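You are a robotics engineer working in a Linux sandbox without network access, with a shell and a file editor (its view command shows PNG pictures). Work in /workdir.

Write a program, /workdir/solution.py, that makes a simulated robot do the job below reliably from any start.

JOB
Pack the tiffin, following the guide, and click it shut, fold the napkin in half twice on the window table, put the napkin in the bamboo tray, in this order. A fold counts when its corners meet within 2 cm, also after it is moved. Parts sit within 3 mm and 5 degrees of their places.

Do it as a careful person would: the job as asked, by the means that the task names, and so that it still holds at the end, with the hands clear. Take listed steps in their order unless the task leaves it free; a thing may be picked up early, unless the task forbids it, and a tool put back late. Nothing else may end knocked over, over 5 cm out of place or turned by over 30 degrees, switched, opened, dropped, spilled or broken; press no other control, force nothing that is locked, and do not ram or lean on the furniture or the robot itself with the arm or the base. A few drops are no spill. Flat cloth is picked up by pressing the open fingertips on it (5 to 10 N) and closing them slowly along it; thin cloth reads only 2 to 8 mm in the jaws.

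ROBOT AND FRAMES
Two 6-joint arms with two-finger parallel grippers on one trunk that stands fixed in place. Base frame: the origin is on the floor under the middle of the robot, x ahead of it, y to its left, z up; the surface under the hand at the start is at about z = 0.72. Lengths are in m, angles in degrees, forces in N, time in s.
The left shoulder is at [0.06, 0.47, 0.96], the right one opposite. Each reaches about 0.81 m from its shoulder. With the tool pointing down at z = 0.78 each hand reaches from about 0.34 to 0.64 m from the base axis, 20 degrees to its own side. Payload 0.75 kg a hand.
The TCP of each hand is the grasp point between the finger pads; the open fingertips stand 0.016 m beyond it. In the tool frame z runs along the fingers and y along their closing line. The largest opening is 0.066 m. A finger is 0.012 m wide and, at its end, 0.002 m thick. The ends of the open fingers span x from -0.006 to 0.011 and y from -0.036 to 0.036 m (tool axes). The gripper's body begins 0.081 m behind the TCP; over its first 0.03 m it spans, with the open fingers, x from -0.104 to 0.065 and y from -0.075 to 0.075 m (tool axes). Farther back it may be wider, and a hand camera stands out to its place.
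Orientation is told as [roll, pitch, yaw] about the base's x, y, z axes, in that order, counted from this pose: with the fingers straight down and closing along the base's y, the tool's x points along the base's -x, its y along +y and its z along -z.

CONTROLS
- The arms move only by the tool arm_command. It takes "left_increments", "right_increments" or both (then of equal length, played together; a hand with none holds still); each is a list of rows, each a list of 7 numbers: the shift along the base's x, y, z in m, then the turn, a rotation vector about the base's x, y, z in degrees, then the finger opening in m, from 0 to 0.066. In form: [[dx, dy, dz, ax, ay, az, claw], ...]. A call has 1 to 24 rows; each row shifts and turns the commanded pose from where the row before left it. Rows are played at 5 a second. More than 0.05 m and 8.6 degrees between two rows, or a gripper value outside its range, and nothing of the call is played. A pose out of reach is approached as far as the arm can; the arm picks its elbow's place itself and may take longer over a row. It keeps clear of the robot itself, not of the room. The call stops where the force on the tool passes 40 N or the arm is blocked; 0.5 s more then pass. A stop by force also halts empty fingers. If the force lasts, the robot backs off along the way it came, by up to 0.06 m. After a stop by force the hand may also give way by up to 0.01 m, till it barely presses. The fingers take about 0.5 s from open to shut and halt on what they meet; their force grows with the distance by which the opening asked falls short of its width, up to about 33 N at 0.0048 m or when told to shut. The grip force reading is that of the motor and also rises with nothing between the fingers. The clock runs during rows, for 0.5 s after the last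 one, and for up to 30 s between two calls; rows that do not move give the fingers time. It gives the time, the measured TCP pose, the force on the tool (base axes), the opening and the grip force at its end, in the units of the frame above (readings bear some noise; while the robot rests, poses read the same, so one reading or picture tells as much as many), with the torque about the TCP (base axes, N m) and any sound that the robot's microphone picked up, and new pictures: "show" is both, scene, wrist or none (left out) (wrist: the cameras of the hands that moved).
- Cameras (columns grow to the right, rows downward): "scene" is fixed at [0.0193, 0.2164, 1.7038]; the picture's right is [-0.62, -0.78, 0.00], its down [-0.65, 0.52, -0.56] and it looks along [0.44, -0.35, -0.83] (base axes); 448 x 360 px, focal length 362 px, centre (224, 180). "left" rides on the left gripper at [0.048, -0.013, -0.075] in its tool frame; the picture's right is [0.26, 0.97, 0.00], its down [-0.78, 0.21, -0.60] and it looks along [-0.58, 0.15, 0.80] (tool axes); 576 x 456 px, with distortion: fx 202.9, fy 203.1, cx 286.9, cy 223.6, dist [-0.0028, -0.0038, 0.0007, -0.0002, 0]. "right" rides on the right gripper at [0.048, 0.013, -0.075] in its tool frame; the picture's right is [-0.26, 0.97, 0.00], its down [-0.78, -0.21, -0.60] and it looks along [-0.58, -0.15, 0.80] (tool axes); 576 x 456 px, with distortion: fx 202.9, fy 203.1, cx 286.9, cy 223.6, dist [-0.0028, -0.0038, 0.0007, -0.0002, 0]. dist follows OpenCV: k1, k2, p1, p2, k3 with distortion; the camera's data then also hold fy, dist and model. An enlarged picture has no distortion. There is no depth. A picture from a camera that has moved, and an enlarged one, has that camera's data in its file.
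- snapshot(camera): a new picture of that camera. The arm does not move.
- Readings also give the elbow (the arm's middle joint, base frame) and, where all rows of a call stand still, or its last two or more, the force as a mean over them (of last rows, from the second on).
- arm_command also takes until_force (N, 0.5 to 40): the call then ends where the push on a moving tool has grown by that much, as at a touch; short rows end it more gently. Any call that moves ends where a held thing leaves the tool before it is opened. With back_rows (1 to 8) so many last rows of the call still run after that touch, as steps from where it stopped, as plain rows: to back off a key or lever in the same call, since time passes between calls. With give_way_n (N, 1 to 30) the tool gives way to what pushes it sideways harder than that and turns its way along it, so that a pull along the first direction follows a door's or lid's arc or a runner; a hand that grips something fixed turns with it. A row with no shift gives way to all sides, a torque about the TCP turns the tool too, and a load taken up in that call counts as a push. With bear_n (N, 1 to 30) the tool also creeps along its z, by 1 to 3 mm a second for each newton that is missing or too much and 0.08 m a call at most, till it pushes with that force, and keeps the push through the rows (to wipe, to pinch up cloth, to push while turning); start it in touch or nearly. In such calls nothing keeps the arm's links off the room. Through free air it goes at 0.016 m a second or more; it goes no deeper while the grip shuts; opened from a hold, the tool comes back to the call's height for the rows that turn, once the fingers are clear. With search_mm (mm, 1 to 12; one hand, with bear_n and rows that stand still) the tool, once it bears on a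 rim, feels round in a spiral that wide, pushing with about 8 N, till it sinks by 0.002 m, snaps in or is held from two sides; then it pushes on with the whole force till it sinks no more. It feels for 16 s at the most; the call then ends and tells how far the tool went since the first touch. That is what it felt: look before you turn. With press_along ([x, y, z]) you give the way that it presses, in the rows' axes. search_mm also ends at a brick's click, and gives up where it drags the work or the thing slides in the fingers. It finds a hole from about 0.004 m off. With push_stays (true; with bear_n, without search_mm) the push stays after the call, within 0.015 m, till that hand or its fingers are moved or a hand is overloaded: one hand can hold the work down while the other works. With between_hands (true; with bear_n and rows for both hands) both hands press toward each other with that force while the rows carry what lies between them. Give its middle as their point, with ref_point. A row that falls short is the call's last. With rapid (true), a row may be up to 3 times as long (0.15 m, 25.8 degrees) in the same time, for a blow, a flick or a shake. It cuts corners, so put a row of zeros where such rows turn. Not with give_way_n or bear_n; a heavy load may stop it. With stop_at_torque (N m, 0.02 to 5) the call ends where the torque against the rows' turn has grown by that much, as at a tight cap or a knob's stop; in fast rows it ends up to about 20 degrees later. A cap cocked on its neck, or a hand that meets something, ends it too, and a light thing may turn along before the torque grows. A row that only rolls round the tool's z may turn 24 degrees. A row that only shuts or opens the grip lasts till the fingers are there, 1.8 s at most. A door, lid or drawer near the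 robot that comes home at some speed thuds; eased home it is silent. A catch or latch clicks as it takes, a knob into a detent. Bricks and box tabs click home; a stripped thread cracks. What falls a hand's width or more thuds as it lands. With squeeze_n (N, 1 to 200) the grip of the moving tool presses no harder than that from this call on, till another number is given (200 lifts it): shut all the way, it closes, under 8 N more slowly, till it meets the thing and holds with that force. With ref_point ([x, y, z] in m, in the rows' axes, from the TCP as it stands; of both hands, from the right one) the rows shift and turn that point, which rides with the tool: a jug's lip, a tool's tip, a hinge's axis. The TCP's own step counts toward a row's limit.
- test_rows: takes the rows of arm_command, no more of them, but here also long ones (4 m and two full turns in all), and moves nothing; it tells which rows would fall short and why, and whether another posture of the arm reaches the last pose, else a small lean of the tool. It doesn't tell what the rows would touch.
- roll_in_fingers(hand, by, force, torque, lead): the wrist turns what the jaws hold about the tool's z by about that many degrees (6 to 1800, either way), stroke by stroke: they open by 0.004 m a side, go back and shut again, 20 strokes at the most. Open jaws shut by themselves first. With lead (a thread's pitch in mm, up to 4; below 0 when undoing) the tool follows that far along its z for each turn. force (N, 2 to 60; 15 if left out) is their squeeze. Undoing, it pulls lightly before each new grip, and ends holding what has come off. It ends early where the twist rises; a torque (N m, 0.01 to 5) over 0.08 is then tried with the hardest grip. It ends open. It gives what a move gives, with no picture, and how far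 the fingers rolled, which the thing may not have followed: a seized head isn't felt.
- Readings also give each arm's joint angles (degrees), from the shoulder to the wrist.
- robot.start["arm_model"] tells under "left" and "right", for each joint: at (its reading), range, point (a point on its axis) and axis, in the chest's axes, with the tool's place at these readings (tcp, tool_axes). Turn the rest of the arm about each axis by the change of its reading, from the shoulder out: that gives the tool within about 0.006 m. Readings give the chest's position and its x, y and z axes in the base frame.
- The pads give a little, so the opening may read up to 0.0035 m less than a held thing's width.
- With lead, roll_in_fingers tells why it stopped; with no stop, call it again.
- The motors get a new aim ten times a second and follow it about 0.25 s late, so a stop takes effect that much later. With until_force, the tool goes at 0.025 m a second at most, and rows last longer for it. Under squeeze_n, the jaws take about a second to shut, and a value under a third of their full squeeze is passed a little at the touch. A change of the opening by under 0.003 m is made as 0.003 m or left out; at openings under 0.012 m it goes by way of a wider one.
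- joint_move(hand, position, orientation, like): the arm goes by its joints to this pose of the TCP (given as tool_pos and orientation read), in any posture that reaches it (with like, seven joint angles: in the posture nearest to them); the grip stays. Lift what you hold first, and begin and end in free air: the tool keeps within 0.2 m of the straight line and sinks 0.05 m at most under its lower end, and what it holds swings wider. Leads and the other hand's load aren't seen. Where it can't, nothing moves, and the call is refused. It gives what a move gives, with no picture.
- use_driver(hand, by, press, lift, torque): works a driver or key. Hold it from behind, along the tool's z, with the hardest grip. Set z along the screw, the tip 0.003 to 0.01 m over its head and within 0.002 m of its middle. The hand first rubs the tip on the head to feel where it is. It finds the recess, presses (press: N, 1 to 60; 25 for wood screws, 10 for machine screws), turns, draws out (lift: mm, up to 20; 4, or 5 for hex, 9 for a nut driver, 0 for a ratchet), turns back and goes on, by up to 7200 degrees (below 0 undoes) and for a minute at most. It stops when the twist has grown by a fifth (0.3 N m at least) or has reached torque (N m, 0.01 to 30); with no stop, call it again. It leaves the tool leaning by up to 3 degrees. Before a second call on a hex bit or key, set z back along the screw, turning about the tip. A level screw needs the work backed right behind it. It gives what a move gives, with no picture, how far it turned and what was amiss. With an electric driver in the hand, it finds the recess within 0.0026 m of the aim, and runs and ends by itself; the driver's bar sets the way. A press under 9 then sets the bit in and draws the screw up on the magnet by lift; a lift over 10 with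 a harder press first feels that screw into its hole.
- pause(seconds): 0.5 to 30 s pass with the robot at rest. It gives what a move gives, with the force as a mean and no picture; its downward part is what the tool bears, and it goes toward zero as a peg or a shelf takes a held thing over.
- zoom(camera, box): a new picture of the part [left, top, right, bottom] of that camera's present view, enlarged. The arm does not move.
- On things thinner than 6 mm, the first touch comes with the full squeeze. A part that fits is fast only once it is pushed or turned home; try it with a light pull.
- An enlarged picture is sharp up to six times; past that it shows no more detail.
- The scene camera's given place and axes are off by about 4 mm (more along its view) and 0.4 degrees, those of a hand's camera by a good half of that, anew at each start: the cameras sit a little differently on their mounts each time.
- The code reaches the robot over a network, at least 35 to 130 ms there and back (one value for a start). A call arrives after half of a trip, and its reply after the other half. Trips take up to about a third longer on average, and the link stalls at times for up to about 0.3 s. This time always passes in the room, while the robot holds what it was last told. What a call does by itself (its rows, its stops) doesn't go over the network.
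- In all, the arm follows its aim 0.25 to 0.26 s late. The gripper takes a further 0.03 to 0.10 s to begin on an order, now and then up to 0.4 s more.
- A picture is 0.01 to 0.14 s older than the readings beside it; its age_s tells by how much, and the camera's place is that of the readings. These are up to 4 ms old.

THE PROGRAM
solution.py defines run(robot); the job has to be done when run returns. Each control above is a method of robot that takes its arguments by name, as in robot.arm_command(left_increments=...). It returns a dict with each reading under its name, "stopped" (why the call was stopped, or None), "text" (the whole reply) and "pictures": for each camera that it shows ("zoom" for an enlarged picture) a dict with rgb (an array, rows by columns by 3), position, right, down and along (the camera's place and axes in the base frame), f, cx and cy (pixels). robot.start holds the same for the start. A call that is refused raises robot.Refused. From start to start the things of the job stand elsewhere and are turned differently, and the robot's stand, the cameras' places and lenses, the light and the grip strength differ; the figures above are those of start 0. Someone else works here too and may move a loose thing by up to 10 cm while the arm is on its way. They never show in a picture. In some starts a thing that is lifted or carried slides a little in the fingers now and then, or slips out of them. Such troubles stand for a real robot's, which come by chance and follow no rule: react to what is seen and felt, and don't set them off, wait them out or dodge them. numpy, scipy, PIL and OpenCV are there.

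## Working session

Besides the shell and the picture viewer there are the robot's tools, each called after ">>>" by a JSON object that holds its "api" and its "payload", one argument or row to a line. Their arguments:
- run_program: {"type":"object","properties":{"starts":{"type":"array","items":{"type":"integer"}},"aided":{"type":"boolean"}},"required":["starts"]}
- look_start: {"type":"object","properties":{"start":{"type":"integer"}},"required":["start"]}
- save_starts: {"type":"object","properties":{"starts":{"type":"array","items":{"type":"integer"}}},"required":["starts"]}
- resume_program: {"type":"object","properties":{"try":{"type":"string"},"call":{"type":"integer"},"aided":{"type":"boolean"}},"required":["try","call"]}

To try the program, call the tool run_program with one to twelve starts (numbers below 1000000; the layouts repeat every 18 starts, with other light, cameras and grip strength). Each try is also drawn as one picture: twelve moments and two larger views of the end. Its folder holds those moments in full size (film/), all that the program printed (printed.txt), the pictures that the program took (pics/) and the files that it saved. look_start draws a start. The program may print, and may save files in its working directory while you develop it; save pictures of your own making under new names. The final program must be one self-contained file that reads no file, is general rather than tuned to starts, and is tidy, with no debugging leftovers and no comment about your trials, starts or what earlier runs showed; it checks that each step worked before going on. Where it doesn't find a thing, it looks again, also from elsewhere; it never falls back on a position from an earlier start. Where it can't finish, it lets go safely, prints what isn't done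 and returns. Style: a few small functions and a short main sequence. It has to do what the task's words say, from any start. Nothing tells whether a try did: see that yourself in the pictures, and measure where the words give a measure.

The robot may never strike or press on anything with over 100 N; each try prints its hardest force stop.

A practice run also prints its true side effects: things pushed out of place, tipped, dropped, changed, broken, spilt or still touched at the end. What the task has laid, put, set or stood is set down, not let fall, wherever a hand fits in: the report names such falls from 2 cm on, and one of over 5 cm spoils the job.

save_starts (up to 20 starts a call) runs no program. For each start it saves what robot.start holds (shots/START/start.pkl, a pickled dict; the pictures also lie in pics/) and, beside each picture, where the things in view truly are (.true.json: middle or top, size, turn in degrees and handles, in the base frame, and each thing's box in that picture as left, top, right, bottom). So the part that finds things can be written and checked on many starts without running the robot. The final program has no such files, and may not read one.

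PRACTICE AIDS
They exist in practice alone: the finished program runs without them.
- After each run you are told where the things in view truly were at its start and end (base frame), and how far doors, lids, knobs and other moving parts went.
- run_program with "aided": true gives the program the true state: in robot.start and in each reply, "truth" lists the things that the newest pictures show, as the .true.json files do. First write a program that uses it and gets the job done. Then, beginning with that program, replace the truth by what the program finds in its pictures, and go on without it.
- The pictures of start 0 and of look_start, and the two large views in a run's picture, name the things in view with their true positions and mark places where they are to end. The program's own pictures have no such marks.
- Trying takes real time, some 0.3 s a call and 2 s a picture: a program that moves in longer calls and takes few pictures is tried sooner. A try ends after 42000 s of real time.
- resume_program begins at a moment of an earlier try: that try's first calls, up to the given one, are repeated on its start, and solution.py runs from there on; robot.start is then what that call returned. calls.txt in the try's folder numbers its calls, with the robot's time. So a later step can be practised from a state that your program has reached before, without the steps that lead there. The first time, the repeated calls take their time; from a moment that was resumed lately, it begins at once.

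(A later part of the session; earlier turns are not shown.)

>>> {"api": "resume_program", "payload": {
  "try": "067_start4",
  "call": 73,
  "aided": true
}}

```text
start 4: the program ran to its end; ended at 237 s after 99 calls; force stops 0; side effects: none; picture: runs/074_start4/film.png
truly, at the start (base frame, m): yellow rice tin middle [0.528, -0.429, 0.752], turned -90.0 degrees; roti roll middle [0.309, -0.409, 0.739], turned 97.0 degrees; roti roll middle [0.431, -0.532, 0.739], turned -172.0 degrees; roti roll middle [0.412, -0.43, 0.739], turned 0.0 degrees; laddoo sweet middle [0.498, -0.219, 0.747], turned -90.0 degrees; laddoo sweet middle [0.498, -0.294, 0.747], turned -90.0 degrees; laddoo sweet middle [0.593, -0.217, 0.747], turned 163.0 degrees; laddoo sweet middle [0.593, -0.297, 0.747], turned -177.0 degrees; red tiffin tin middle [0.333, -0.567, 0.752], turned -90.0 degrees; green tiffin tin middle [0.419, -0.693, 0.755], turned -90.0 degrees; tiffin lid middle [0.518, -0.579, 0.744], turned -90.0 degrees; napkin middle [0.361, 0.124, 0.72], its own corners [[0.215, 0.247, 0.721], [0.236, -0.013, 0.721], [0.498, 0.005, 0.721], [0.477, 0.264, 0.722]], 100% lying open; window table top [0.605, -0.45, 0.72], turned -90.0 degrees; tray top [0.364, -0.257, 0.733], turned -90.0 degrees; bamboo tray middle [0.364, -0.257, 0.739], turned -90.0 degrees; blue board middle [0.433, -0.455, 0.724], turned -90.0 degrees
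truly, at the end (base frame, m): yellow rice tin middle [0.528, -0.429, 0.752], turned -90.0 degrees; roti roll middle [0.309, -0.409, 0.739], turned 97.0 degrees; roti roll middle [0.431, -0.532, 0.739], turned -172.0 degrees; roti roll middle [0.412, -0.43, 0.739], turned 0.0 degrees; laddoo sweet middle [0.498, -0.219, 0.747], turned -90.0 degrees; laddoo sweet middle [0.498, -0.294, 0.747], turned -90.0 degrees; laddoo sweet middle [0.593, -0.217, 0.747], turned 163.0 degrees; laddoo sweet middle [0.593, -0.297, 0.747], turned -177.0 degrees; red tiffin tin middle [0.333, -0.567, 0.752], turned -90.0 degrees; green tiffin tin middle [0.419, -0.693, 0.755], turned -90.0 degrees; tiffin lid middle [0.518, -0.579, 0.744], turned -90.0 degrees; napkin middle [0.399, -0.001, 0.724], its own corners [[0.396, 0.089, 0.724], [0.43, 0.074, 0.722], [0.438, 0.077, 0.721], [0.393, 0.089, 0.73]], 30% lying open; window table top [0.605, -0.45, 0.72], turned -90.0 degrees; tray top [0.364, -0.257, 0.733], turned -90.0 degrees; bamboo tray middle [0.364, -0.257, 0.739], turned -90.0 degrees; blue board middle [0.433, -0.455, 0.724], turned -90.0 degrees
(4, 0.052, 0.022, 0) pressed [3,-4] pressed [1,5] pressed [7] pressed [-2] reg [-3,-1] moved [4,-5] span [-4,19,20,-6] hump [16,31,31,16] clamp [26,40,41,26] w 0.0037 0.0048 up [32,52,54,31] 
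way -59 hang [[14,3,1]] down [[29,1,5],[24,3,9]] MAX 47 [13, 0]
way 121 hang [[14,2,1]] down [[12,2,-3],[-35,-2,-5]] MAX 41 [0, 0]
way -59 hang [[14,3,-2]] down [[31,0,2],[28,2,6]] MAX 48 [13, 0]left [[32,0,2],[27,3,5]] MAX 47
```

```bash
cd /workdir
python3 mont.py 1 1560 runs/073_start4/m.png runs/074_start4/m.png
```

```text
(no output)
```

View /workdir/v/a.png

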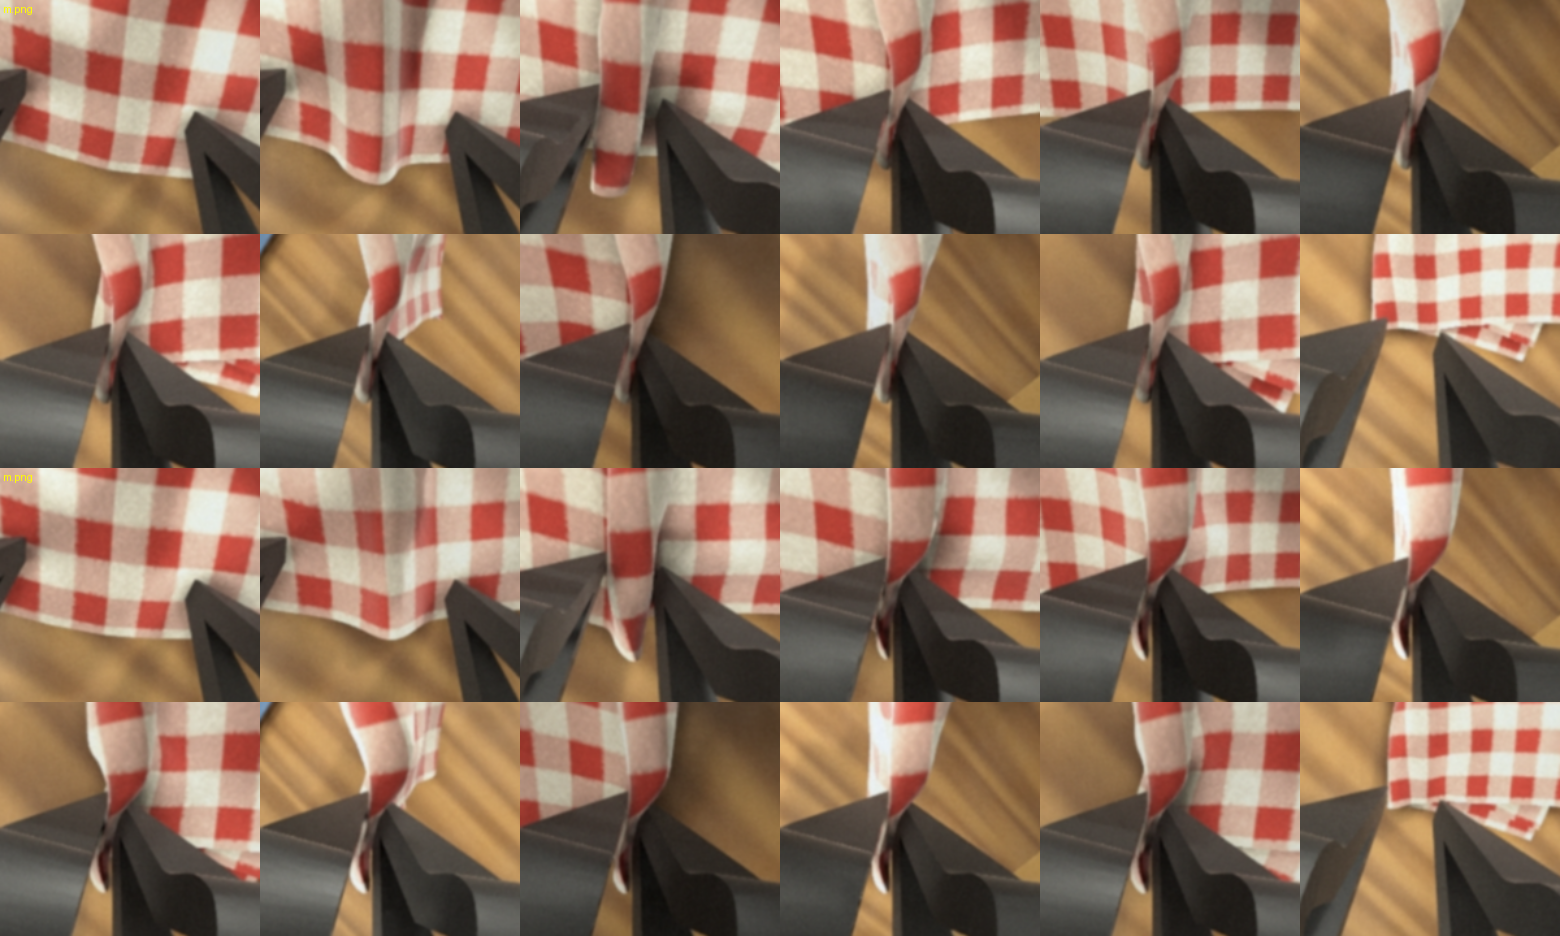

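```bash
cd /workdir && cat > t30.py <<'EOF'
CASES={4:(P(.387,.030,TABLE_Z),-149),3:(P(.385,.037,TABLE_Z),-149),12:(P(.388,.038,TABLE_Z),-148)}
VAR=[(4,.05,.022,0)]
def astride(arm,red,gather):
    view=look(arm); half=.046+gather/2
    a,b=[wrap(stripes(view,arm.tip+s*.046*red,red,.021)-s*half,CHECKS) for s in (-1,1)]
    return (a+b)/2,gather+b-a
def run(robot):
    k=int(open('/workdir/k.txt').read()); DRY or open('/workdir/k.txt','w').write(str(k+1)); S,W0,W1,RISE=VAR[k%len(VAR)]; print(VAR[k%len(VAR)],end=' '); RL,LL=.4,.27
    d=Dev(robot,'/workdir/data/s67_%d.pkl'%S); L,R=d.L,d.R; m=lambda v:str((np.array(v)*1e3).round().astype(int).tolist()).replace(' ',''); globals().update(DEBUG=lambda t,*a:None)
    if DRY: globals().update(stripes=lambda *a:0); Cloth.recentre=lambda s,b:b.middle; R.move(*R.reaching(P(.38,0,.94),hand_pose(1.5))); L.move(P(.33,.3,.96),hand_pose(.5))
    an=D(CASES[S][1]); box=Box(CASES[S][0],np.array([.13,.26]),an,turn(an*UP).T[:2]); (inward,across),back=box.axes,box.angle+np.pi; red=across; ims=[]; c0=None
    def meas(tag,way,k):
        if DRY: return print(tag,np.degrees([L.q,R.q]).round().astype(int).tolist())
        v=d.look(L); c=corners(d); B=np.array([heading(way),heading(way+np.pi/2),UP]); ims.append(cv2.resize(v.rgb[110:290,200:400,::-1].clip(0,255).astype(np.uint8),None,fx=1.1,fy=1.1))
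        if k: print(tag,m((np.array([[-.5,.5,.5,-.5],[-.5,-.5,.5,.5],[.5,-.5,.5,-.5]])@c@B.T)[:,k].T),end=' ')
        elif c0 is not None: print(tag,m((c-c0)@across*[1,-1,-1,1]),end=' ')
        if len(k)==2: print('MAX',round(1e3*max(np.linalg.norm(u-q) for u in c for q in c)),'len',m([(L.tip-mine(d,u))@B[0] for u in c]),end=' ')
        return c
    R.opening=L.opening=.066
    poses={R:R.reaching(box.middle+.038*inward,hand_pose(box.angle,RL,back),back),L:L.reaching(box.middle-.043*inward,hand_pose(back,LL,box.angle),back+np.pi/2+np.pi)}
    poses=hover(poses,box,red); rots={A:poses[A][1] for A in poses}; tip0={A:p+r@TIP for A,(p,r) in poses.items()}
    def tell(tag,g,arms=(R,L)):
        o={A:astride(A,red,g) for A in arms}; print(tag,*[A.side[0]+m([(A.tip-tip0[A])@red,A.tip[2]-TABLE_Z,*o[A]]) for A in arms],end=' '); return o
    press_on(poses); c0=meas('',0,[]); tell('p1',0); floor={A:A.pos[2] for A in poses}
    stroke(poses,np.linspace(.066,W0,5)[1:]); g=.066-W0; tell('g1',g); todo=list(poses)
    for attempt in range(4):
        lift_off(todo,.008)
        for A in todo: A.opening=.066
        play({A:[[0]*6+[.066]]*2 for A in todo}); o=tell('\nup',g,todo)
        settle({A:(at(A.pos-o[A][0]*red,floor[A]+.005),A.rot) for A in todo},.0015); tell('aim',g,todo)
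        play({A:[[0]*6+[.066]]*6 for A in todo},**PRESS); o=tell('p',g,todo); todo=[A for A in todo if abs(o[A][0])>.0035]
        if not todo: break
    print(); meas('span',0,[])
    stroke(poses,np.linspace(.066,W1,11)[1:]); meas('hump',0,[])
    stroke(poses,[0,0,0])
    meas('clamp',0,[]); print('w',L.width,R.width,end=' ')
    half=at(L.tip-R.tip,0)*.5; ahead=box.angle+np.pi/2; start=at((L.tip+R.tip)/2,TABLE_Z)
    H={L:(half,poses[L][1]),R:(-half,poses[R][1])}
    settle(carry(H,ahead,[(start+.03*UP,0)]),.003); cur=start; meas('up',0,[])
    steep=((-.14,.145),(-.12,.105),(-.1,.082),(-.04,.028),(0,.012)); flat=((-.19,.135),(-.18,.112),(-.11,.082),(-.04,.028),(0,.012)); E1,E2=P(.43,-.035,TABLE_Z),P(.35,.1,TABLE_Z)
    for way,end,path in ((ahead,E1,steep),(ahead+np.pi,E2,steep),(ahead,E1,flat),(ahead+np.pi,E2,flat)):
        print('\nway',round(np.degrees(way)),end=' '); begin=end+path[0][0]*heading(way)
        carry(H,ahead,[(cur+(begin-cur)*k+path[0][1]*UP,0) for k in (0,.5,1,1,1,1)]); meas('hang',way,[2]); ims and ims.pop()
        settle(carry(H,ahead,[(end+w*heading(way)+z*UP,0) for w,z in path[1:]],.012),.004); meas('down',way,[0,1]); print([round(np.degrees(np.arcsin(A.rot[:,2]@heading(way)))) for A in (L,R)],end=''); cur=end
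    let_go([L,R],way); meas('left',way,[0,1])
    if not DRY: cv2.imwrite('m.png',np.vstack([np.hstack(ims[:5]),np.hstack(ims[5:10])]))
    d.save()
EOF
echo 0 > k.txt; cat t_common.py t30.py > t.py; ./build.sh t.py; DRY=1 python3 dry.py 4 2>&1 | tail -12 | cut -c1-200; grep -n "def wrap" -A3 src/10_head.py
```

```text
down [[43, 64, 47, 23, 58, 59], [55, 41, 96, -24, 24, -139]]
[18, 0]
way 121 hang [[43, 53, 41, 19, 77, 67], [57, 27, 91, -16, 43, -148]]
down [[40, 45, 84, 17, 57, 58], [71, 54, 69, -23, 42, -128]]
[0, 0]
way -59 hang [[39, 27, 90, 15, 69, 61], [73, 47, 57, -19, 61, -133]]
down [[43, 64, 47, 23, 58, 59], [55, 41, 96, -24, 24, -139]]
[18, 0]
way 121 hang [[43, 56, 42, 25, 62, 60], [51, 25, 97, -14, 38, -154]]
down [[40, 45, 84, 17, 57, 58], [71, 54, 69, -23, 42, -128]]
[0, 0]left [[38, 33, 89, 15, 64, 59], [74, 46, 67, -21, 52, -129]]
dry ok 73.99999999999999 38
48:def wrap(angle, period=2 * np.pi):
49-    return (angle + period / 2) % period - period / 2
50-
51-
```

>>> {"api": "resume_program", "payload": {
  "try": "067_start4",
  "call": 73,
  "aided": true
}}

```text
start 4: the program ran to its end; ended at 244 s after 117 calls; force stops 0; side effects: tf napkin is still touched; picture: runs/075_start4/film.png
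truly, at the start (base frame, m): yellow rice tin middle [0.528, -0.429, 0.752], turned -90.0 degrees; roti roll middle [0.309, -0.409, 0.739], turned 97.0 degrees; roti roll middle [0.431, -0.532, 0.739], turned -172.0 degrees; roti roll middle [0.412, -0.43, 0.739], turned 0.0 degrees; laddoo sweet middle [0.498, -0.219, 0.747], turned -90.0 degrees; laddoo sweet middle [0.498, -0.294, 0.747], turned -90.0 degrees; laddoo sweet middle [0.593, -0.217, 0.747], turned 163.0 degrees; laddoo sweet middle [0.593, -0.297, 0.747], turned -177.0 degrees; red tiffin tin middle [0.333, -0.567, 0.752], turned -90.0 degrees; green tiffin tin middle [0.419, -0.693, 0.755], turned -90.0 degrees; tiffin lid middle [0.518, -0.579, 0.744], turned -90.0 degrees; napkin middle [0.361, 0.124, 0.72], its own corners [[0.215, 0.247, 0.721], [0.236, -0.013, 0.721], [0.498, 0.005, 0.721], [0.477, 0.264, 0.722]], 100% lying open; window table top [0.605, -0.45, 0.72], turned -90.0 degrees; tray top [0.364, -0.257, 0.733], turned -90.0 degrees; bamboo tray middle [0.364, -0.257, 0.739], turned -90.0 degrees; blue board middle [0.433, -0.455, 0.724], turned -90.0 degrees
truly, at the end (base frame, m): yellow rice tin middle [0.528, -0.429, 0.752], turned -90.0 degrees; roti roll middle [0.309, -0.409, 0.739], turned 97.0 degrees; roti roll middle [0.431, -0.532, 0.739], turned -172.0 degrees; roti roll middle [0.412, -0.43, 0.739], turned 0.0 degrees; laddoo sweet middle [0.498, -0.219, 0.747], turned -90.0 degrees; laddoo sweet middle [0.498, -0.294, 0.747], turned -90.0 degrees; laddoo sweet middle [0.593, -0.217, 0.747], turned 163.0 degrees; laddoo sweet middle [0.593, -0.297, 0.747], turned -177.0 degrees; red tiffin tin middle [0.333, -0.567, 0.752], turned -90.0 degrees; green tiffin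 tin middle [0.419, -0.693, 0.755], turned -90.0 degrees; tiffin lid middle [0.518, -0.579, 0.744], turned -90.0 degrees; napkin middle [0.37, 0.065, 0.727], its own corners [[0.441, 0.038, 0.721], [0.46, 0.056, 0.72], [0.469, 0.062, 0.721], [0.432, 0.041, 0.72]], 28% lying open; window table top [0.605, -0.45, 0.72], turned -90.0 degrees; tray top [0.364, -0.257, 0.733], turned -90.0 degrees; bamboo tray middle [0.364, -0.257, 0.739], turned -90.0 degrees
d as far as the arm can: row 1 (row 1: the arm would meet the robot's body; "]
  !! t=229.2 ["right hand out of reach, approached as far as the arm can: row 1 (row 1: the arm would meet the robot's body; "]
  !! t=230.0 ["right hand out of reach, approached as far as the arm can: row 1 (row 1: the arm would meet the robot's body; "]
  !! t=230.8 ["right hand out of reach, approached as far as the arm can: row 1 (row 1: the arm would meet the robot's body; "]
  !! t=231.6 ["right hand out of reach, approached as far as the arm can: row 1 (row 1: the arm would meet the robot's body; "]
  !! t=232.4 ["right hand out of reach, approached as far as the arm can: row 1 (row 1: the arm would meet the robot's body; "]
  !! t=233.1 ["right hand out of reach, approached as far as the arm can: row 1 (row 1: the arm would meet the robot's body; "]
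  !! t=233.9 ["right hand out of reach, approached as far as the arm can: row 1 (row 1: the arm would meet the robot's body; "]
  !! t=234.6 ["right hand out of reach, approached as far as the arm can: row 1 (row 1: the arm would meet the robot's body; "]
down [[2,4,-3],[-34,-2,-8]] MAX 43 len [102,96,95,94] [0, 0]  !! t=237.0 ["right hand out of reach, approached as far as the arm can: row 1 (row 1: the arm would meet the robot's body; "]
  !! t=237.8 ["right hand out of reach, approached as far as the arm can: row 1 (row 1: the arm would meet the robot's body; "]
  !! t=238.6 ["right hand out of reach, approached as far as the arm can: row 1 (row 1: the arm would meet the robot's body; "]
  !! t=239.3 ["right hand out of reach, approached as far as the arm can: row 1 (row 1: the arm would meet the robot's body; "]
  !! t=240.1 ["right hand out of reach, approached as far as the arm can: row 1 (row 1: the arm would meet the robot's body; "]
  !! t=240.9 ["right hand out of reach, approached as far as the arm can: row 1 (row 1: the arm would meet the robot's body; "]
  !! t=241.6 ["right hand out of reach, approached as far as the arm can: row 1 (row 1: the arm would meet the robot's body; "]
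  !! t=242.4 ["right hand out of reach, approached as far as the arm can: row 1 (row 1: the arm would meet the robot's body; "]
  !! t=243.1 ["right hand out of reach, approached as far as the arm can: row 1 (row 1: the arm would meet the robot's body; "]
  !! t=243.9 ["right hand out of reach, approached as far as the arm can: row 1 (row 1: the arm would meet the robot's body; "]
left [[2,4,-3],[-34,-2,-8]] MAX 43 len [129,123,123,122]
```

```bash
cd /workdir && sed -i "s/if odd: print('  !! t=%.1f'%r\['t'\],\[l\[:110\] for l in odd\])/if odd and odd[0][:25]!=s.last: print('  !! t=%.1f'%r['t'],[l[:110] for l in odd])\n                s.last=odd[0][:25] if odd else s.last/; s/s.robot=robot; s.T=\[\]; s.log=\[\]/s.robot=robot; s.T=[]; s.log=[]; s.last=''/" t_common.py && sed 's/  !! t=.*//' runs/075_start4/printed.txt | grep -v '^$' | cut -c1-400
```

```text
(4, 0.05, 0.022, 0) p1 r[2,5,3,0] l[-1,3,-2,3] g1 r[4,5,4,12] l[-1,3,-2,18] 
up r[9,12,9,14] l[-11,12,-7,22] aim r[0,10,1,14] l[-4,8,0,21] p r[-2,4,0,12] l[1,3,5,15] 
up l[-5,15,1,15] aim l[-6,8,-1,15] p l[-3,4,2,11] 
span [-5,12,14,-6] hump [20,28,30,19] clamp [26,26,28,25] w 0.0048 0.0081 up [35,37,38,32] 
way -59 hang [[0,2,2]] down [[13,4,7],[12,6,7]] MAX 29 len [96,90,79,99] [20, 0]
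way 121 hang [[2,1,3]] 
down [[1,2,0],[-30,-3,-8]] MAX 38 len [98,98,96,97] [1, 0]
way -59 
hang [[6,2,-1]] down [[15,2,6],[20,5,11]] MAX 38 len [95,86,78,98] [20, 0]
way 121 hang [[7,2,0]] 
down [[2,4,-3],[-34,-2,-8]] MAX 43 len [102,96,95,94] [0, 0]
left [[2,4,-3],[-34,-2,-8]] MAX 43 len [129,123,123,122] 
```

View /workdir/runs/075_start4/m.png

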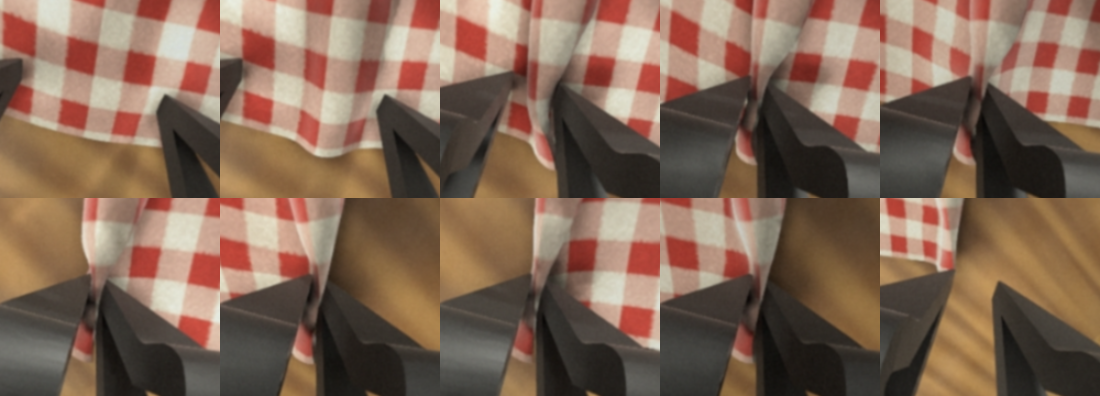

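```bash
cd /workdir
python3 - <<'EOF'
import re
s=open('src/70_napkin.py').read()
old=s[s.index('def lift_off'):s.index('def levelling')]
new='''def lift_off(arms, height):
    """Take the push off pressing hands and raise them straight up."""
    goals = {arm: arm.pos + height * UP for arm in arms}
    play({arm: [[*0.004 * unit(at(arm.pos - arm.shoulder, 0)) + 0.012 * UP, 0, 0, 0, arm.opening]] for arm in arms})
    for _ in range(16):
        if low := [arm for arm in arms if arm.pos[2] < goals[arm][2] - 0.0015]:
            play({arm: [[*at(0.5 * (goals[arm] - arm.pos), max(0.003, height / 2)), 0, 0, 0, arm.opening]] for arm in low})


'''
open('src/70_napkin.py','w').write(s.replace(old,new))
EOF
cat > t31.py <<'EOF'
CASES={4:(P(.387,.030,TABLE_Z),-149),3:(P(.385,.037,TABLE_Z),-149),12:(P(.388,.038,TABLE_Z),-148)}
VAR=[(4,.05,.022,.005,0),(4,.05,.03,.005,.008)]
def astride(arm,red,gather):
    view=look(arm); half=.046+gather/2
    a,b=[wrap(stripes(view,arm.tip+s*.046*red,red,.021)-s*half,CHECKS) for s in (-1,1)]
    return (a+b)/2,gather+b-a
def run(robot):
    k=int(open('/workdir/k.txt').read()); DRY or open('/workdir/k.txt','w').write(str(k+1)); S,W0,W1,RISE,OFF=VAR[k%len(VAR)]; print(VAR[k%len(VAR)],end=' ')
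    d=Dev(robot,'/workdir/data/s67_%d.pkl'%S); L,R=d.L,d.R; m=lambda v:str((np.array(v)*1e3).round().astype(int).tolist()).replace(' ',''); globals().update(DEBUG=lambda t,*a:None)
    if DRY: globals().update(stripes=lambda *a:0); Cloth.recentre=lambda s,b:b.middle; R.move(*R.reaching(P(.38,0,.94),hand_pose(1.5))); L.move(P(.33,.3,.96),hand_pose(.5))
    an=D(CASES[S][1]); box=Box(CASES[S][0],np.array([.13,.26]),an,turn(an*UP).T[:2]); (inward,across),back=box.axes,box.angle+np.pi; red=across; ims=[]; c0=None
    def meas(tag,way,k):
        if DRY: return print(tag,np.degrees(R.q).round().astype(int).tolist())
        v=d.look(R); c=corners(d); B=np.array([heading(way),heading(way+np.pi/2),UP])
        ims.append(cv2.resize(d.scene(at(R.tip-.05*B[0],R.tip[2]*.5+.36),.11)['pictures']['zoom']['rgb'][...,::-1],(240,192)) if k else cv2.resize(v.rgb[120:296,180:400,::-1].clip(0,255).astype(np.uint8),(240,192)))
        if k: print(tag,m((np.array([[-.5,.5,.5,-.5],[-.5,-.5,.5,.5],[.5,-.5,.5,-.5]])@c@B.T)[:,k].T),end=' ')
        elif c0 is not None: print(tag,m((c-c0)@across*[1,-1,-1,1]),end=' ')
        if k and k[0]==0: print('MAX',round(1e3*max(np.linalg.norm(u-q) for u in c for q in c)),'len',m([np.mean([(R.tip-mine(d,u))@B[0] for u in c])]),end=' ')
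        return c
    R.opening=.066
    poses=hover({R:R.reaching(box.middle-OFF*inward,hand_pose(back),back)},box,red); rot=poses[R][1]; tip0=poses[R][0]+rot@TIP
    def tell(tag,g):
        o=astride(R,red,g); print(tag,m([(R.tip-tip0)@red,R.tip[2]-TABLE_Z,*o]),end=' '); return o
    press_on(poses); c0=meas('',0,[]); tell('p1',0); floor=R.pos[2]
    stroke(poses,np.linspace(.066,W0,5)[1:]); g=.066-W0
    for attempt in range(4):
        lift_off([R],.008); R.grip(.066,2); o=tell('up',g)
        settle({R:(at(R.pos-o[0]*red,floor+.005),R.rot)},.0015)
        play({R:[[0]*6+[.066]]*6},**PRESS); o=tell('p',g)
        if abs(o[0])<.0035: break
    print(); meas('span',0,[])
    stroke(poses,np.linspace(.066,W1,11)[1:]); meas('hump',0,[]); t0=R.tip
    lift_off([R],RISE); print('drift',m([(R.tip-t0)@red,(R.tip-t0)[2]]),end=' '); R.grip(0,2)
    meas('clamp',0,[]); print('w',R.width,end=' ')
    ahead=box.angle+np.pi/2; cur=at(R.tip,TABLE_Z); settle(carry({R:(np.zeros(3),rot)},ahead,[(cur+.03*UP,0)]),.003)
    steep=((-.14,.145),(-.12,.105),(-.1,.082),(-.04,.028),(0,.012)); flat=((-.18,.135),(-.17,.112),(-.11,.082),(-.04,.028),(0,.012)); E=P(.39,-.04,TABLE_Z)
    for way,lean,path in ((-90,0,steep),(-90,.35,steep),(-90,.35,flat),(-90,.6,steep)):
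        way=D(way); print('\nlean',lean,end=' '); begin=E+path[0][0]*heading(way); spin=wrap(way-ahead); H={R:(np.zeros(3),leaning(lean,ahead+np.pi)@hand_pose(back))}
        carry(H,ahead,[(cur+(begin-cur)*k+path[0][1]*UP,spin) for k in (0,.5,1,1,1,1)]); meas('hang',way,[1,2]); lean and ims and ims.pop()
        settle(carry(H,ahead,[(E+w*heading(way)+z*UP,spin) for w,z in path[1:]],.012),.004); meas('down',way,[0,1]); print(round(np.degrees(np.arcsin(R.rot[:,2]@heading(way)))),end=''); cur=E
    let_go([R],way); meas('left',way,[0,1])
    if not DRY: cv2.imwrite('m.png',np.vstack([np.hstack(ims[:5]),np.hstack(ims[5:10])]))
    d.save()
EOF
echo 0 > k.txt; cat t_common.py t31.py > t.py; ./build.sh t.py; DRY=1 python3 dry.py 4 2>&1 | tail -22 | cut -c1-200
```

```text
(4, 0.05, 0.022, 0.005, 0)  [58, 61, 51, -5, 63, 27]
p1 [5,4,0,20] up [5,12,0,20] p [4,13,0,20] 
span [58, 61, 50, -5, 65, 27]
hump [58, 61, 50, -5, 65, 27]
drift [0,7] clamp [58, 61, 48, -5, 67, 26]
w 0.002 
lean 0 hang [55, 54, 42, 16, 63, 48]
down [53, 54, 63, -1, 63, 50]
0
lean 0.35 hang [55, 55, 40, 15, 64, 48]
down [47, 46, 84, 21, 38, 29]
-20
lean 0.35 hang [55, 57, 41, 26, 52, 42]
down [47, 46, 84, 21, 38, 29]
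-20
lean 0.6 hang [54, 49, 54, 24, 52, 40]
down [43, 44, 94, 55, 30, -7]
-35left [36, 29, 106, 52, 36, -9]
dry ok 72.4 37
```

>>> {"api": "resume_program", "payload": {
  "try": "067_start4",
  "call": 73,
  "aided": true
}}

```text
start 4: the program ran to its end; ended at 214 s after 69 calls; force stops 0; side effects: none; picture: runs/076_start4/film.png
truly, at the start (base frame, m): yellow rice tin middle [0.528, -0.429, 0.752], turned -90.0 degrees; roti roll middle [0.309, -0.409, 0.739], turned 97.0 degrees; roti roll middle [0.431, -0.532, 0.739], turned -172.0 degrees; roti roll middle [0.412, -0.43, 0.739], turned 0.0 degrees; laddoo sweet middle [0.498, -0.219, 0.747], turned -90.0 degrees; laddoo sweet middle [0.498, -0.294, 0.747], turned -90.0 degrees; laddoo sweet middle [0.593, -0.217, 0.747], turned 163.0 degrees; laddoo sweet middle [0.593, -0.297, 0.747], turned -177.0 degrees; red tiffin tin middle [0.333, -0.567, 0.752], turned -90.0 degrees; green tiffin tin middle [0.419, -0.693, 0.755], turned -90.0 degrees; tiffin lid middle [0.518, -0.579, 0.744], turned -90.0 degrees; napkin middle [0.361, 0.124, 0.72], its own corners [[0.215, 0.247, 0.721], [0.236, -0.013, 0.721], [0.498, 0.005, 0.721], [0.477, 0.264, 0.722]], 100% lying open; window table top [0.605, -0.45, 0.72], turned -90.0 degrees; tray top [0.364, -0.257, 0.733], turned -90.0 degrees; bamboo tray middle [0.364, -0.257, 0.739], turned -90.0 degrees; blue board middle [0.433, -0.455, 0.724], turned -90.0 degrees
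truly, at the end (base frame, m): yellow rice tin middle [0.528, -0.429, 0.752], turned -90.0 degrees; roti roll middle [0.309, -0.409, 0.739], turned 97.0 degrees; roti roll middle [0.431, -0.532, 0.739], turned -172.0 degrees; roti roll middle [0.412, -0.43, 0.739], turned 0.0 degrees; laddoo sweet middle [0.498, -0.219, 0.747], turned -90.0 degrees; laddoo sweet middle [0.498, -0.294, 0.747], turned -90.0 degrees; laddoo sweet middle [0.593, -0.217, 0.747], turned 163.0 degrees; laddoo sweet middle [0.593, -0.297, 0.747], turned -177.0 degrees; red tiffin tin middle [0.333, -0.567, 0.752], turned -90.0 degrees; green tiffin tin middle [0.419, -0.693, 0.755], turned -90.0 degrees; tiffin lid middle [0.518, -0.579, 0.744], turned -90.0 degrees; napkin middle [0.381, -0.003, 0.726], its own corners [[0.446, 0.077, 0.721], [0.402, 0.065, 0.721], [0.431, 0.059, 0.721], [0.432, 0.075, 0.727]], 29% lying open; window table top [0.605, -0.45, 0.72], turned -90.0 degrees; tray top [0.364, -0.257, 0.733], turned -90.0 degrees; bamboo tray middle [0.364, -0.257, 0.739], turned -90.0 degrees; blue board middle [0.433, -0.455, 0.724], turned -90.0 degrees
(4, 0.05, 0.022, 0.005, 0) p1 [1,3,2,2] up [3,12,-1,14] p [3,3,-1,11] 
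span [4,-3,-3,4] hump [16,10,7,15] drift [2,4] clamp [14,10,10,18] w 0.0026 
lean 0 hang [[-21,6,10],[6,3,-5]] down [[18,6,2],[-23,5,12]] MAX 38 len [105] 0
lean 0.35 hang [[-20,7,16],[8,3,-4]] down [[15,6,3],[-22,6,17]] MAX 42 len [105] -20
lean 0.35 hang [[-20,7,20],[6,3,-4]] down [[13,6,1],[-22,7,19]] MAX 43 len [104] -20
lean 0.6 hang [[-19,8,22],[7,5,-3]] down [[13,5,2],[-21,8,21]] MAX 45 len [106] -34left [[14,4,2],[-22,7,21]] MAX 46 len [176]
```

>>> {"api": "resume_program", "payload": {
  "try": "067_start4",
  "call": 73,
  "aided": true
}}

```text
start 4: the program ran to its end; ended at 213 s after 77 calls; force stops 0; side effects: none; picture: runs/077_start4/film.png
truly, at the start (base frame, m): yellow rice tin middle [0.528, -0.429, 0.752], turned -90.0 degrees; roti roll middle [0.309, -0.409, 0.739], turned 97.0 degrees; roti roll middle [0.431, -0.532, 0.739], turned -172.0 degrees; roti roll middle [0.412, -0.43, 0.739], turned 0.0 degrees; laddoo sweet middle [0.498, -0.219, 0.747], turned -90.0 degrees; laddoo sweet middle [0.498, -0.294, 0.747], turned -90.0 degrees; laddoo sweet middle [0.593, -0.217, 0.747], turned 163.0 degrees; laddoo sweet middle [0.593, -0.297, 0.747], turned -177.0 degrees; red tiffin tin middle [0.333, -0.567, 0.752], turned -90.0 degrees; green tiffin tin middle [0.419, -0.693, 0.755], turned -90.0 degrees; tiffin lid middle [0.518, -0.579, 0.744], turned -90.0 degrees; napkin middle [0.361, 0.124, 0.72], its own corners [[0.215, 0.247, 0.721], [0.236, -0.013, 0.721], [0.498, 0.005, 0.721], [0.477, 0.264, 0.722]], 100% lying open; window table top [0.605, -0.45, 0.72], turned -90.0 degrees; tray top [0.364, -0.257, 0.733], turned -90.0 degrees; bamboo tray middle [0.364, -0.257, 0.739], turned -90.0 degrees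; blue board middle [0.433, -0.455, 0.724], turned -90.0 degrees
truly, at the end (base frame, m): yellow rice tin middle [0.528, -0.429, 0.752], turned -90.0 degrees; roti roll middle [0.309, -0.409, 0.739], turned 97.0 degrees; roti roll middle [0.431, -0.532, 0.739], turned -172.0 degrees; roti roll middle [0.412, -0.43, 0.739], turned 0.0 degrees; laddoo sweet middle [0.498, -0.219, 0.747], turned -90.0 degrees; laddoo sweet middle [0.498, -0.294, 0.747], turned -90.0 degrees; laddoo sweet middle [0.593, -0.217, 0.747], turned 163.0 degrees; laddoo sweet middle [0.593, -0.297, 0.747], turned -177.0 degrees; red tiffin tin middle [0.333, -0.567, 0.752], turned -90.0 degrees; green tiffin tin middle [0.419, -0.693, 0.755], turned -90.0 degrees; tiffin lid middle [0.518, -0.579, 0.744], turned -90.0 degrees; napkin middle [0.37, 0.0, 0.726], its own corners [[0.42, 0.083, 0.721], [0.414, 0.057, 0.721], [0.431, 0.052, 0.721], [0.427, 0.072, 0.724]], 29% lying open; window table top [0.605, -0.45, 0.72], turned -90.0 degrees; tray top [0.364, -0.257, 0.733], turned -90.0 degrees; bamboo tray middle [0.364, -0.257, 0.739], turned -90.0 degrees; blue board middle [0.433, -0.455, 0.724], turned -90.0 degrees
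(4, 0.05, 0.03, 0.005, 0.008) p1 [-1,3,-2,2] up [1,12,-2,17] p [0,3,-1,17] 
span [9,9,9,9] hump [31,25,26,31] drift [-1,7] clamp [27,35,31,29] w 0.0022 
lean 0 hang [[1,7,2],[17,8,-9]] down [[24,7,-4],[-6,11,2]] MAX 31 len [98] 0
lean 0.35 hang [[-3,7,7],[16,5,-8]] down [[21,7,-4],[-10,9,5]] MAX 29 len [100] -20
lean 0.35 hang [[2,9,6],[13,4,-7]] down [[21,7,-4],[-5,9,6]] MAX 28 len [100] -20
lean 0.6 hang [[2,8,7],[16,6,-8]] down [[22,8,-4],[-2,12,6]] MAX 32 len [102] -34left [[23,8,-3],[-1,12,5]] MAX 33 len [174]
```

```bash
cd /workdir
python3 mont.py 1 1200 runs/076_start4/m.png runs/077_start4/m.png
```

```text
(no output)
```

View /workdir/v/a.png

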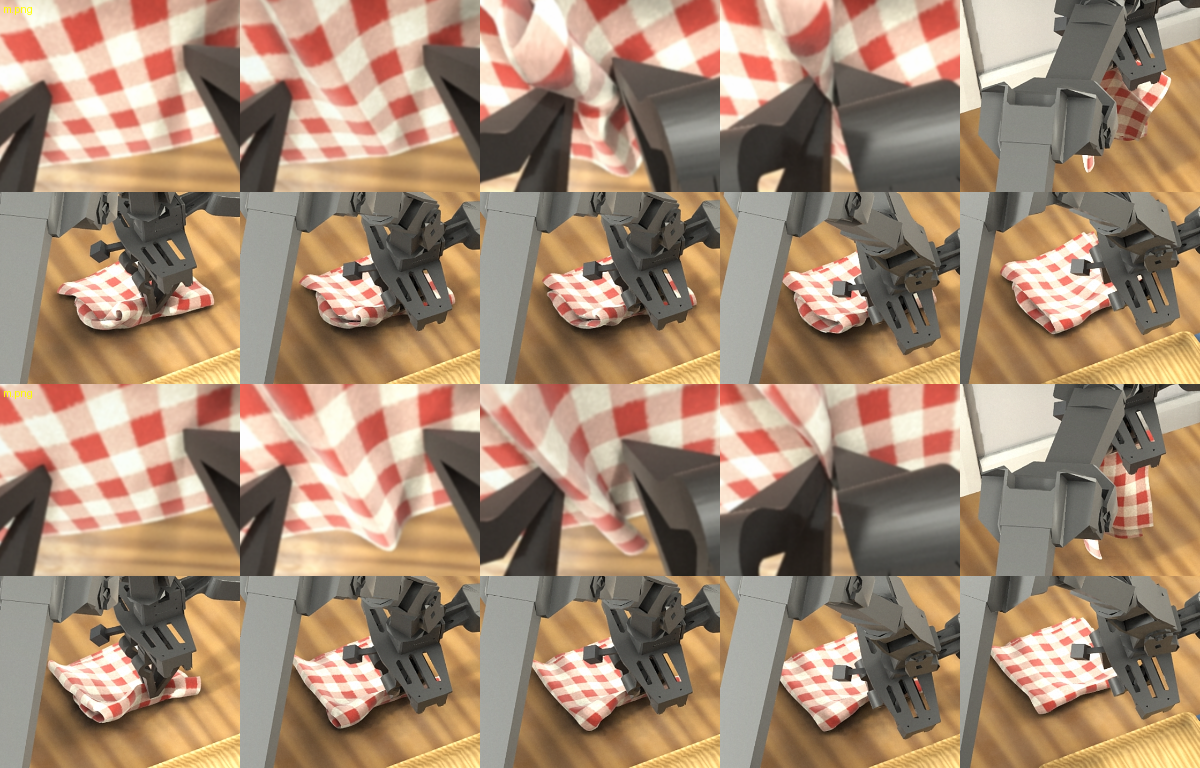

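```bash
cd /workdir && cat > t32.py <<'EOF'
CASES={4:(P(.387,.030,TABLE_Z),-149),3:(P(.385,.037,TABLE_Z),-149),12:(P(.388,.038,TABLE_Z),-148)}
VAR=[(4,.048,.024,.005),(3,.048,.024,.005)]
def astride(arm,red,gather):
    view=look(arm); half=.04+gather/2
    a,b=[wrap(stripes(view,arm.tip+s*.04*red,red,.021)-s*half,CHECKS) for s in (-1,1)]
    return (a+b)/2,gather+b-a
def run(robot):
    k=int(open('/workdir/k.txt').read()); DRY or open('/workdir/k.txt','w').write(str(k+1)); S,W0,W1,RISE=VAR[k%len(VAR)]; print(VAR[k%len(VAR)],end=' '); RL,LL=.4,.27
    d=Dev(robot,'/workdir/data/s67_%d.pkl'%S); L,R=d.L,d.R; m=lambda v:str((np.array(v)*1e3).round().astype(int).tolist()).replace(' ',''); globals().update(DEBUG=lambda t,*a:print(t,m(list(a[0].values())),end=' ') if t=='pressed' else None)
    if DRY: globals().update(stripes=lambda *a:0); Cloth.recentre=lambda s,b:b.middle; R.move(*R.reaching(P(.38,0,.94),hand_pose(1.5))); L.move(P(.33,.3,.96),hand_pose(.5))
    an=D(CASES[S][1]); box=Box(CASES[S][0],np.array([.13,.26]),an,turn(an*UP).T[:2]); (inward,across),back=box.axes,box.angle+np.pi; red=across; ims=[]; c0=None
    def meas(tag,way,k,both=False):
        if DRY: return print(tag,np.degrees([L.q,R.q]).round().astype(int).tolist())
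        for A in (R,L)[1-both:]: v=d.look(A); ims.append(cv2.resize(v.rgb[110:290,200:400,::-1].clip(0,255).astype(np.uint8),None,fx=1.1,fy=1.1))
        c=corners(d); B=np.array([heading(way),heading(way+np.pi/2),UP])
        if k: print(tag,m((np.array([[-.5,.5,.5,-.5],[-.5,-.5,.5,.5],[.5,-.5,.5,-.5]])@c@B.T)[:,k].T),end=' ')
        elif c0 is not None: print(tag,m((c-c0)@across*[1,-1,-1,1]),end=' ')
        if len(k)==2: print('MAX',round(1e3*max(np.linalg.norm(u-q) for u in c for q in c)),end=' ')
        return c
    R.opening=L.opening=W0
    poses={R:R.reaching(box.middle+.038*inward,hand_pose(box.angle,RL,back),back),L:L.reaching(box.middle-.043*inward,hand_pose(back,LL,box.angle),back+np.pi/2+np.pi)}
    press_astride(hover(poses,box,red),red); c0=meas('',0,[]); ims and ims.pop()
    stroke(poses,np.linspace(W0,W1,7)[1:]); meas('hump',0,[],True); z={A:A.tip for A in poses}
    lift_off(poses,RISE); print('rise',m([[(A.tip-z[A])@red,(A.tip-z[A])[2]] for A in poses]),end=' ')
    for A in poses: A.opening=0
    play({A:[[0]*7]*2 for A in poses})
    meas('clamp',0,[],True); print('w',R.width,L.width,m([astride(A,red,.034) for A in poses]),end=' ')
    half=at(L.tip-R.tip,0)*.5; ahead=box.angle+np.pi/2; start=at((L.tip+R.tip)/2,TABLE_Z)
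    H={L:(half,poses[L][1]),R:(-half,poses[R][1])}
    settle(carry(H,ahead,[(start+.03*UP,0)]),.003); cur=start; meas('up',0,[],True)
    steep=((-.14,.145),(-.12,.105),(-.1,.082),(-.04,.028),(0,.012)); E1,E2=P(.395,.005,TABLE_Z),P(.36,.085,TABLE_Z)
    for way,end,path in ((ahead,E1,steep),(ahead+np.pi,E2,steep),(ahead,E1,steep)):
        print('\nway',round(np.degrees(way)),end=' '); begin=end+path[0][0]*heading(way)
        carry(H,ahead,[(cur+(begin-cur)*k+path[0][1]*UP,0) for k in (0,.5,1,1,1,1)]); meas('hang',way,[2]); ims and ims.pop()
        settle(carry(H,ahead,[(end+w*heading(way)+z*UP,0) for w,z in path[1:]],.012),.004); meas('down',way,[0,1]); print([round(np.degrees(np.arcsin(A.rot[:,2]@heading(way)))) for A in (L,R)],end=''); cur=end
    let_go([L,R],way); meas('left',way,[0,1])
    if not DRY: cv2.imwrite('m.png',np.vstack([np.hstack(ims[:5]),np.hstack(ims[5:10])]))
    d.save()
EOF
echo 0 > k.txt; cat t_common.py t32.py > t.py; ./build.sh t.py; DRY=1 python3 dry.py 4 2>&1 | tail -9 | cut -c1-200
```

```text
down [[45, 63, 46, 16, 73, 67], [61, 43, 92, -26, 28, -132]]
[2, 0]
way 121 hang [[43, 54, 40, 20, 73, 65], [55, 26, 92, -15, 42, -150]]
down [[41, 48, 78, 16, 60, 60], [69, 52, 73, -24, 40, -129]]
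[0, 0]
way -59 hang [[40, 25, 91, 15, 69, 62], [74, 45, 58, -19, 61, -133]]
down [[45, 63, 46, 16, 73, 67], [61, 43, 92, -26, 28, -132]]
[2, 0]left [[44, 69, 19, 15, 93, 73], [59, 29, 98, -21, 34, -139]]
dry ok 56.4 27
```

>>> {"api": "resume_program", "payload": {
  "try": "067_start4",
  "call": 73,
  "aided": true
}}

```text
start 4: the program crashed; ended at 193 s after 65 calls; force stops 1, the hardest at 40 N; side effects: tf napkin is still touched; picture: runs/078_start4/film.png
truly, at the start (base frame, m): yellow rice tin middle [0.528, -0.429, 0.752], turned -90.0 degrees; roti roll middle [0.309, -0.409, 0.739], turned 97.0 degrees; roti roll middle [0.431, -0.532, 0.739], turned -172.0 degrees; roti roll middle [0.412, -0.43, 0.739], turned 0.0 degrees; laddoo sweet middle [0.498, -0.219, 0.747], turned -90.0 degrees; laddoo sweet middle [0.498, -0.294, 0.747], turned -90.0 degrees; laddoo sweet middle [0.593, -0.217, 0.747], turned 163.0 degrees; laddoo sweet middle [0.593, -0.297, 0.747], turned -177.0 degrees; red tiffin tin middle [0.333, -0.567, 0.752], turned -90.0 degrees; green tiffin tin middle [0.419, -0.693, 0.755], turned -90.0 degrees; tiffin lid middle [0.518, -0.579, 0.744], turned -90.0 degrees; napkin middle [0.361, 0.124, 0.72], its own corners [[0.215, 0.247, 0.721], [0.236, -0.013, 0.721], [0.498, 0.005, 0.721], [0.477, 0.264, 0.722]], 100% lying open; window table top [0.605, -0.45, 0.72], turned -90.0 degrees; tray top [0.364, -0.257, 0.733], turned -90.0 degrees; bamboo tray middle [0.364, -0.257, 0.739], turned -90.0 degrees; blue board middle [0.433, -0.455, 0.724], turned -90.0 degrees
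truly, at the end (base frame, m): yellow rice tin middle [0.528, -0.429, 0.752], turned -90.0 degrees; roti roll middle [0.309, -0.409, 0.739], turned 97.0 degrees; roti roll middle [0.431, -0.532, 0.739], turned -172.0 degrees; roti roll middle [0.412, -0.43, 0.739], turned 0.0 degrees; laddoo sweet middle [0.498, -0.219, 0.747], turned -90.0 degrees; laddoo sweet middle [0.498, -0.294, 0.747], turned -90.0 degrees; laddoo sweet middle [0.593, -0.217, 0.747], turned 163.0 degrees; laddoo sweet middle [0.593, -0.297, 0.747], turned -177.0 degrees; red tiffin tin middle [0.333, -0.567, 0.752], turned -90.0 degrees; green tiffin tin middle [0.419, -0.693, 0.755], turned -90.0 degrees; tiffin lid middle [0.518, -0.579, 0.744], turned -90.0 degrees; napkin middle [0.387, 0.056, 0.742], its own corners [[0.457, 0.027, 0.721], [0.466, 0.037, 0.721], [0.461, 0.096, 0.736], [0.467, 0.081, 0.721]], 23% lying open; window table top [0.605, -0.45, 0.72], turned -90.0 degrees; tray top [0.364, -0.257, 0.733], turned -90.0 degrees; bamboo tray middle [0.364, -0.257, 0.739], turned -90.0 degrees
(4, 0.048, 0.024, 0.005) pressed [1,-5] pressed [1] hump [11,12,12,13] rise [[1,3],[-1,4]] clamp [7,22,23,11] w 0.0022 0.0078 [[6,41],[5,39]] up [10,35,35,19] 
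way -59 hang [[16,30,-1]] down [[57,22,11],[12,28,-1]] MAX 89 [2, 0]
way 121 hang [[21,20,1]]   !! t=189.0 ["right hand out of reach, approached as far as the arm can: row 1 (row 1: the arm would meet the robot's body; "]
down [[2,17,10],[-13,-36,-4]] MAX 52 [0, 0]
way -59 Traceback (most recent call last):
  File "<frozen runpy>", line 203, in _run_module_as_main
  File "<frozen runpy>", line 88, in _run_code
  File "solution.py", line 1536, in run
    carry(H,ahead,[(cur+(begin-cur)*k+path[0][1]*UP,0) for k in (0,.5,1,1,1,1)]); meas('hang',way,[2]); ims and ims.pop()
    ~~~~~^^^^^^^^^^^^^^^^^^^^^^^^^^^^^^^^^^^^^^^^^^^^^^^^^^^^^^^^^^^^^^^^^^^^^^^
  File "solution.py", line 1313, in carry
    sweep(ways, step)
    ~~~~~^^^^^^^^^^^^
  File "solution.py", line 264, in sweep
    return follow(poses)
  File "solution.py", line 251, in follow
    return follow({arm: way[reply["short"]:] for arm, way in poses.items()}, **options)
  File "solution.py", line 251, in follow
    return follow({arm: way[reply["short"]:] for arm, way in poses.items()}, **options)
  File "solution.py", line 251, in follow
    return follow({arm: way[reply["short"]:] for arm, way in poses.items()}, **options)
  [Previous line repeated 1 more time]
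  File "solution.py", line 249, in follow
    raise Mishap(reply["stopped"])
<run_path>.Mishap: stopped in row 2 (left hand): the force on the tool passed its limit at 40 N (the readings are from after the stop); the commanded pose is now the measured one
```

```bash
cd /workdir
python3 -c "
import pickle,cv2,numpy as np,glob
fs=sorted(glob.glob('runs/078_start4/pics/*_left.png')+glob.glob('runs/078_start4/pics/*_right.png')); print([f[-13:] for f in fs])
ims=[cv2.resize(cv2.imread(f)[110:290,200:400],None,fx=1.3,fy=1.3) for f in fs[-11:-1]]
cv2.imwrite('v/a.png',np.vstack([np.hstack(ims[:5]),np.hstack(ims[5:10])]))"
```

```text
['093_right.png', '098_right.png', '/099_left.png', '108_right.png', '/109_left.png', '/122_left.png', '/123_left.png', '125_right.png', '/126_left.png', '135_right.png', '/136_left.png', '137_right.png', '/138_left.png', '145_right.png', '/146_left.png', '/148_left.png', '/152_left.png', '/154_left.png', '/160_left.png']
```

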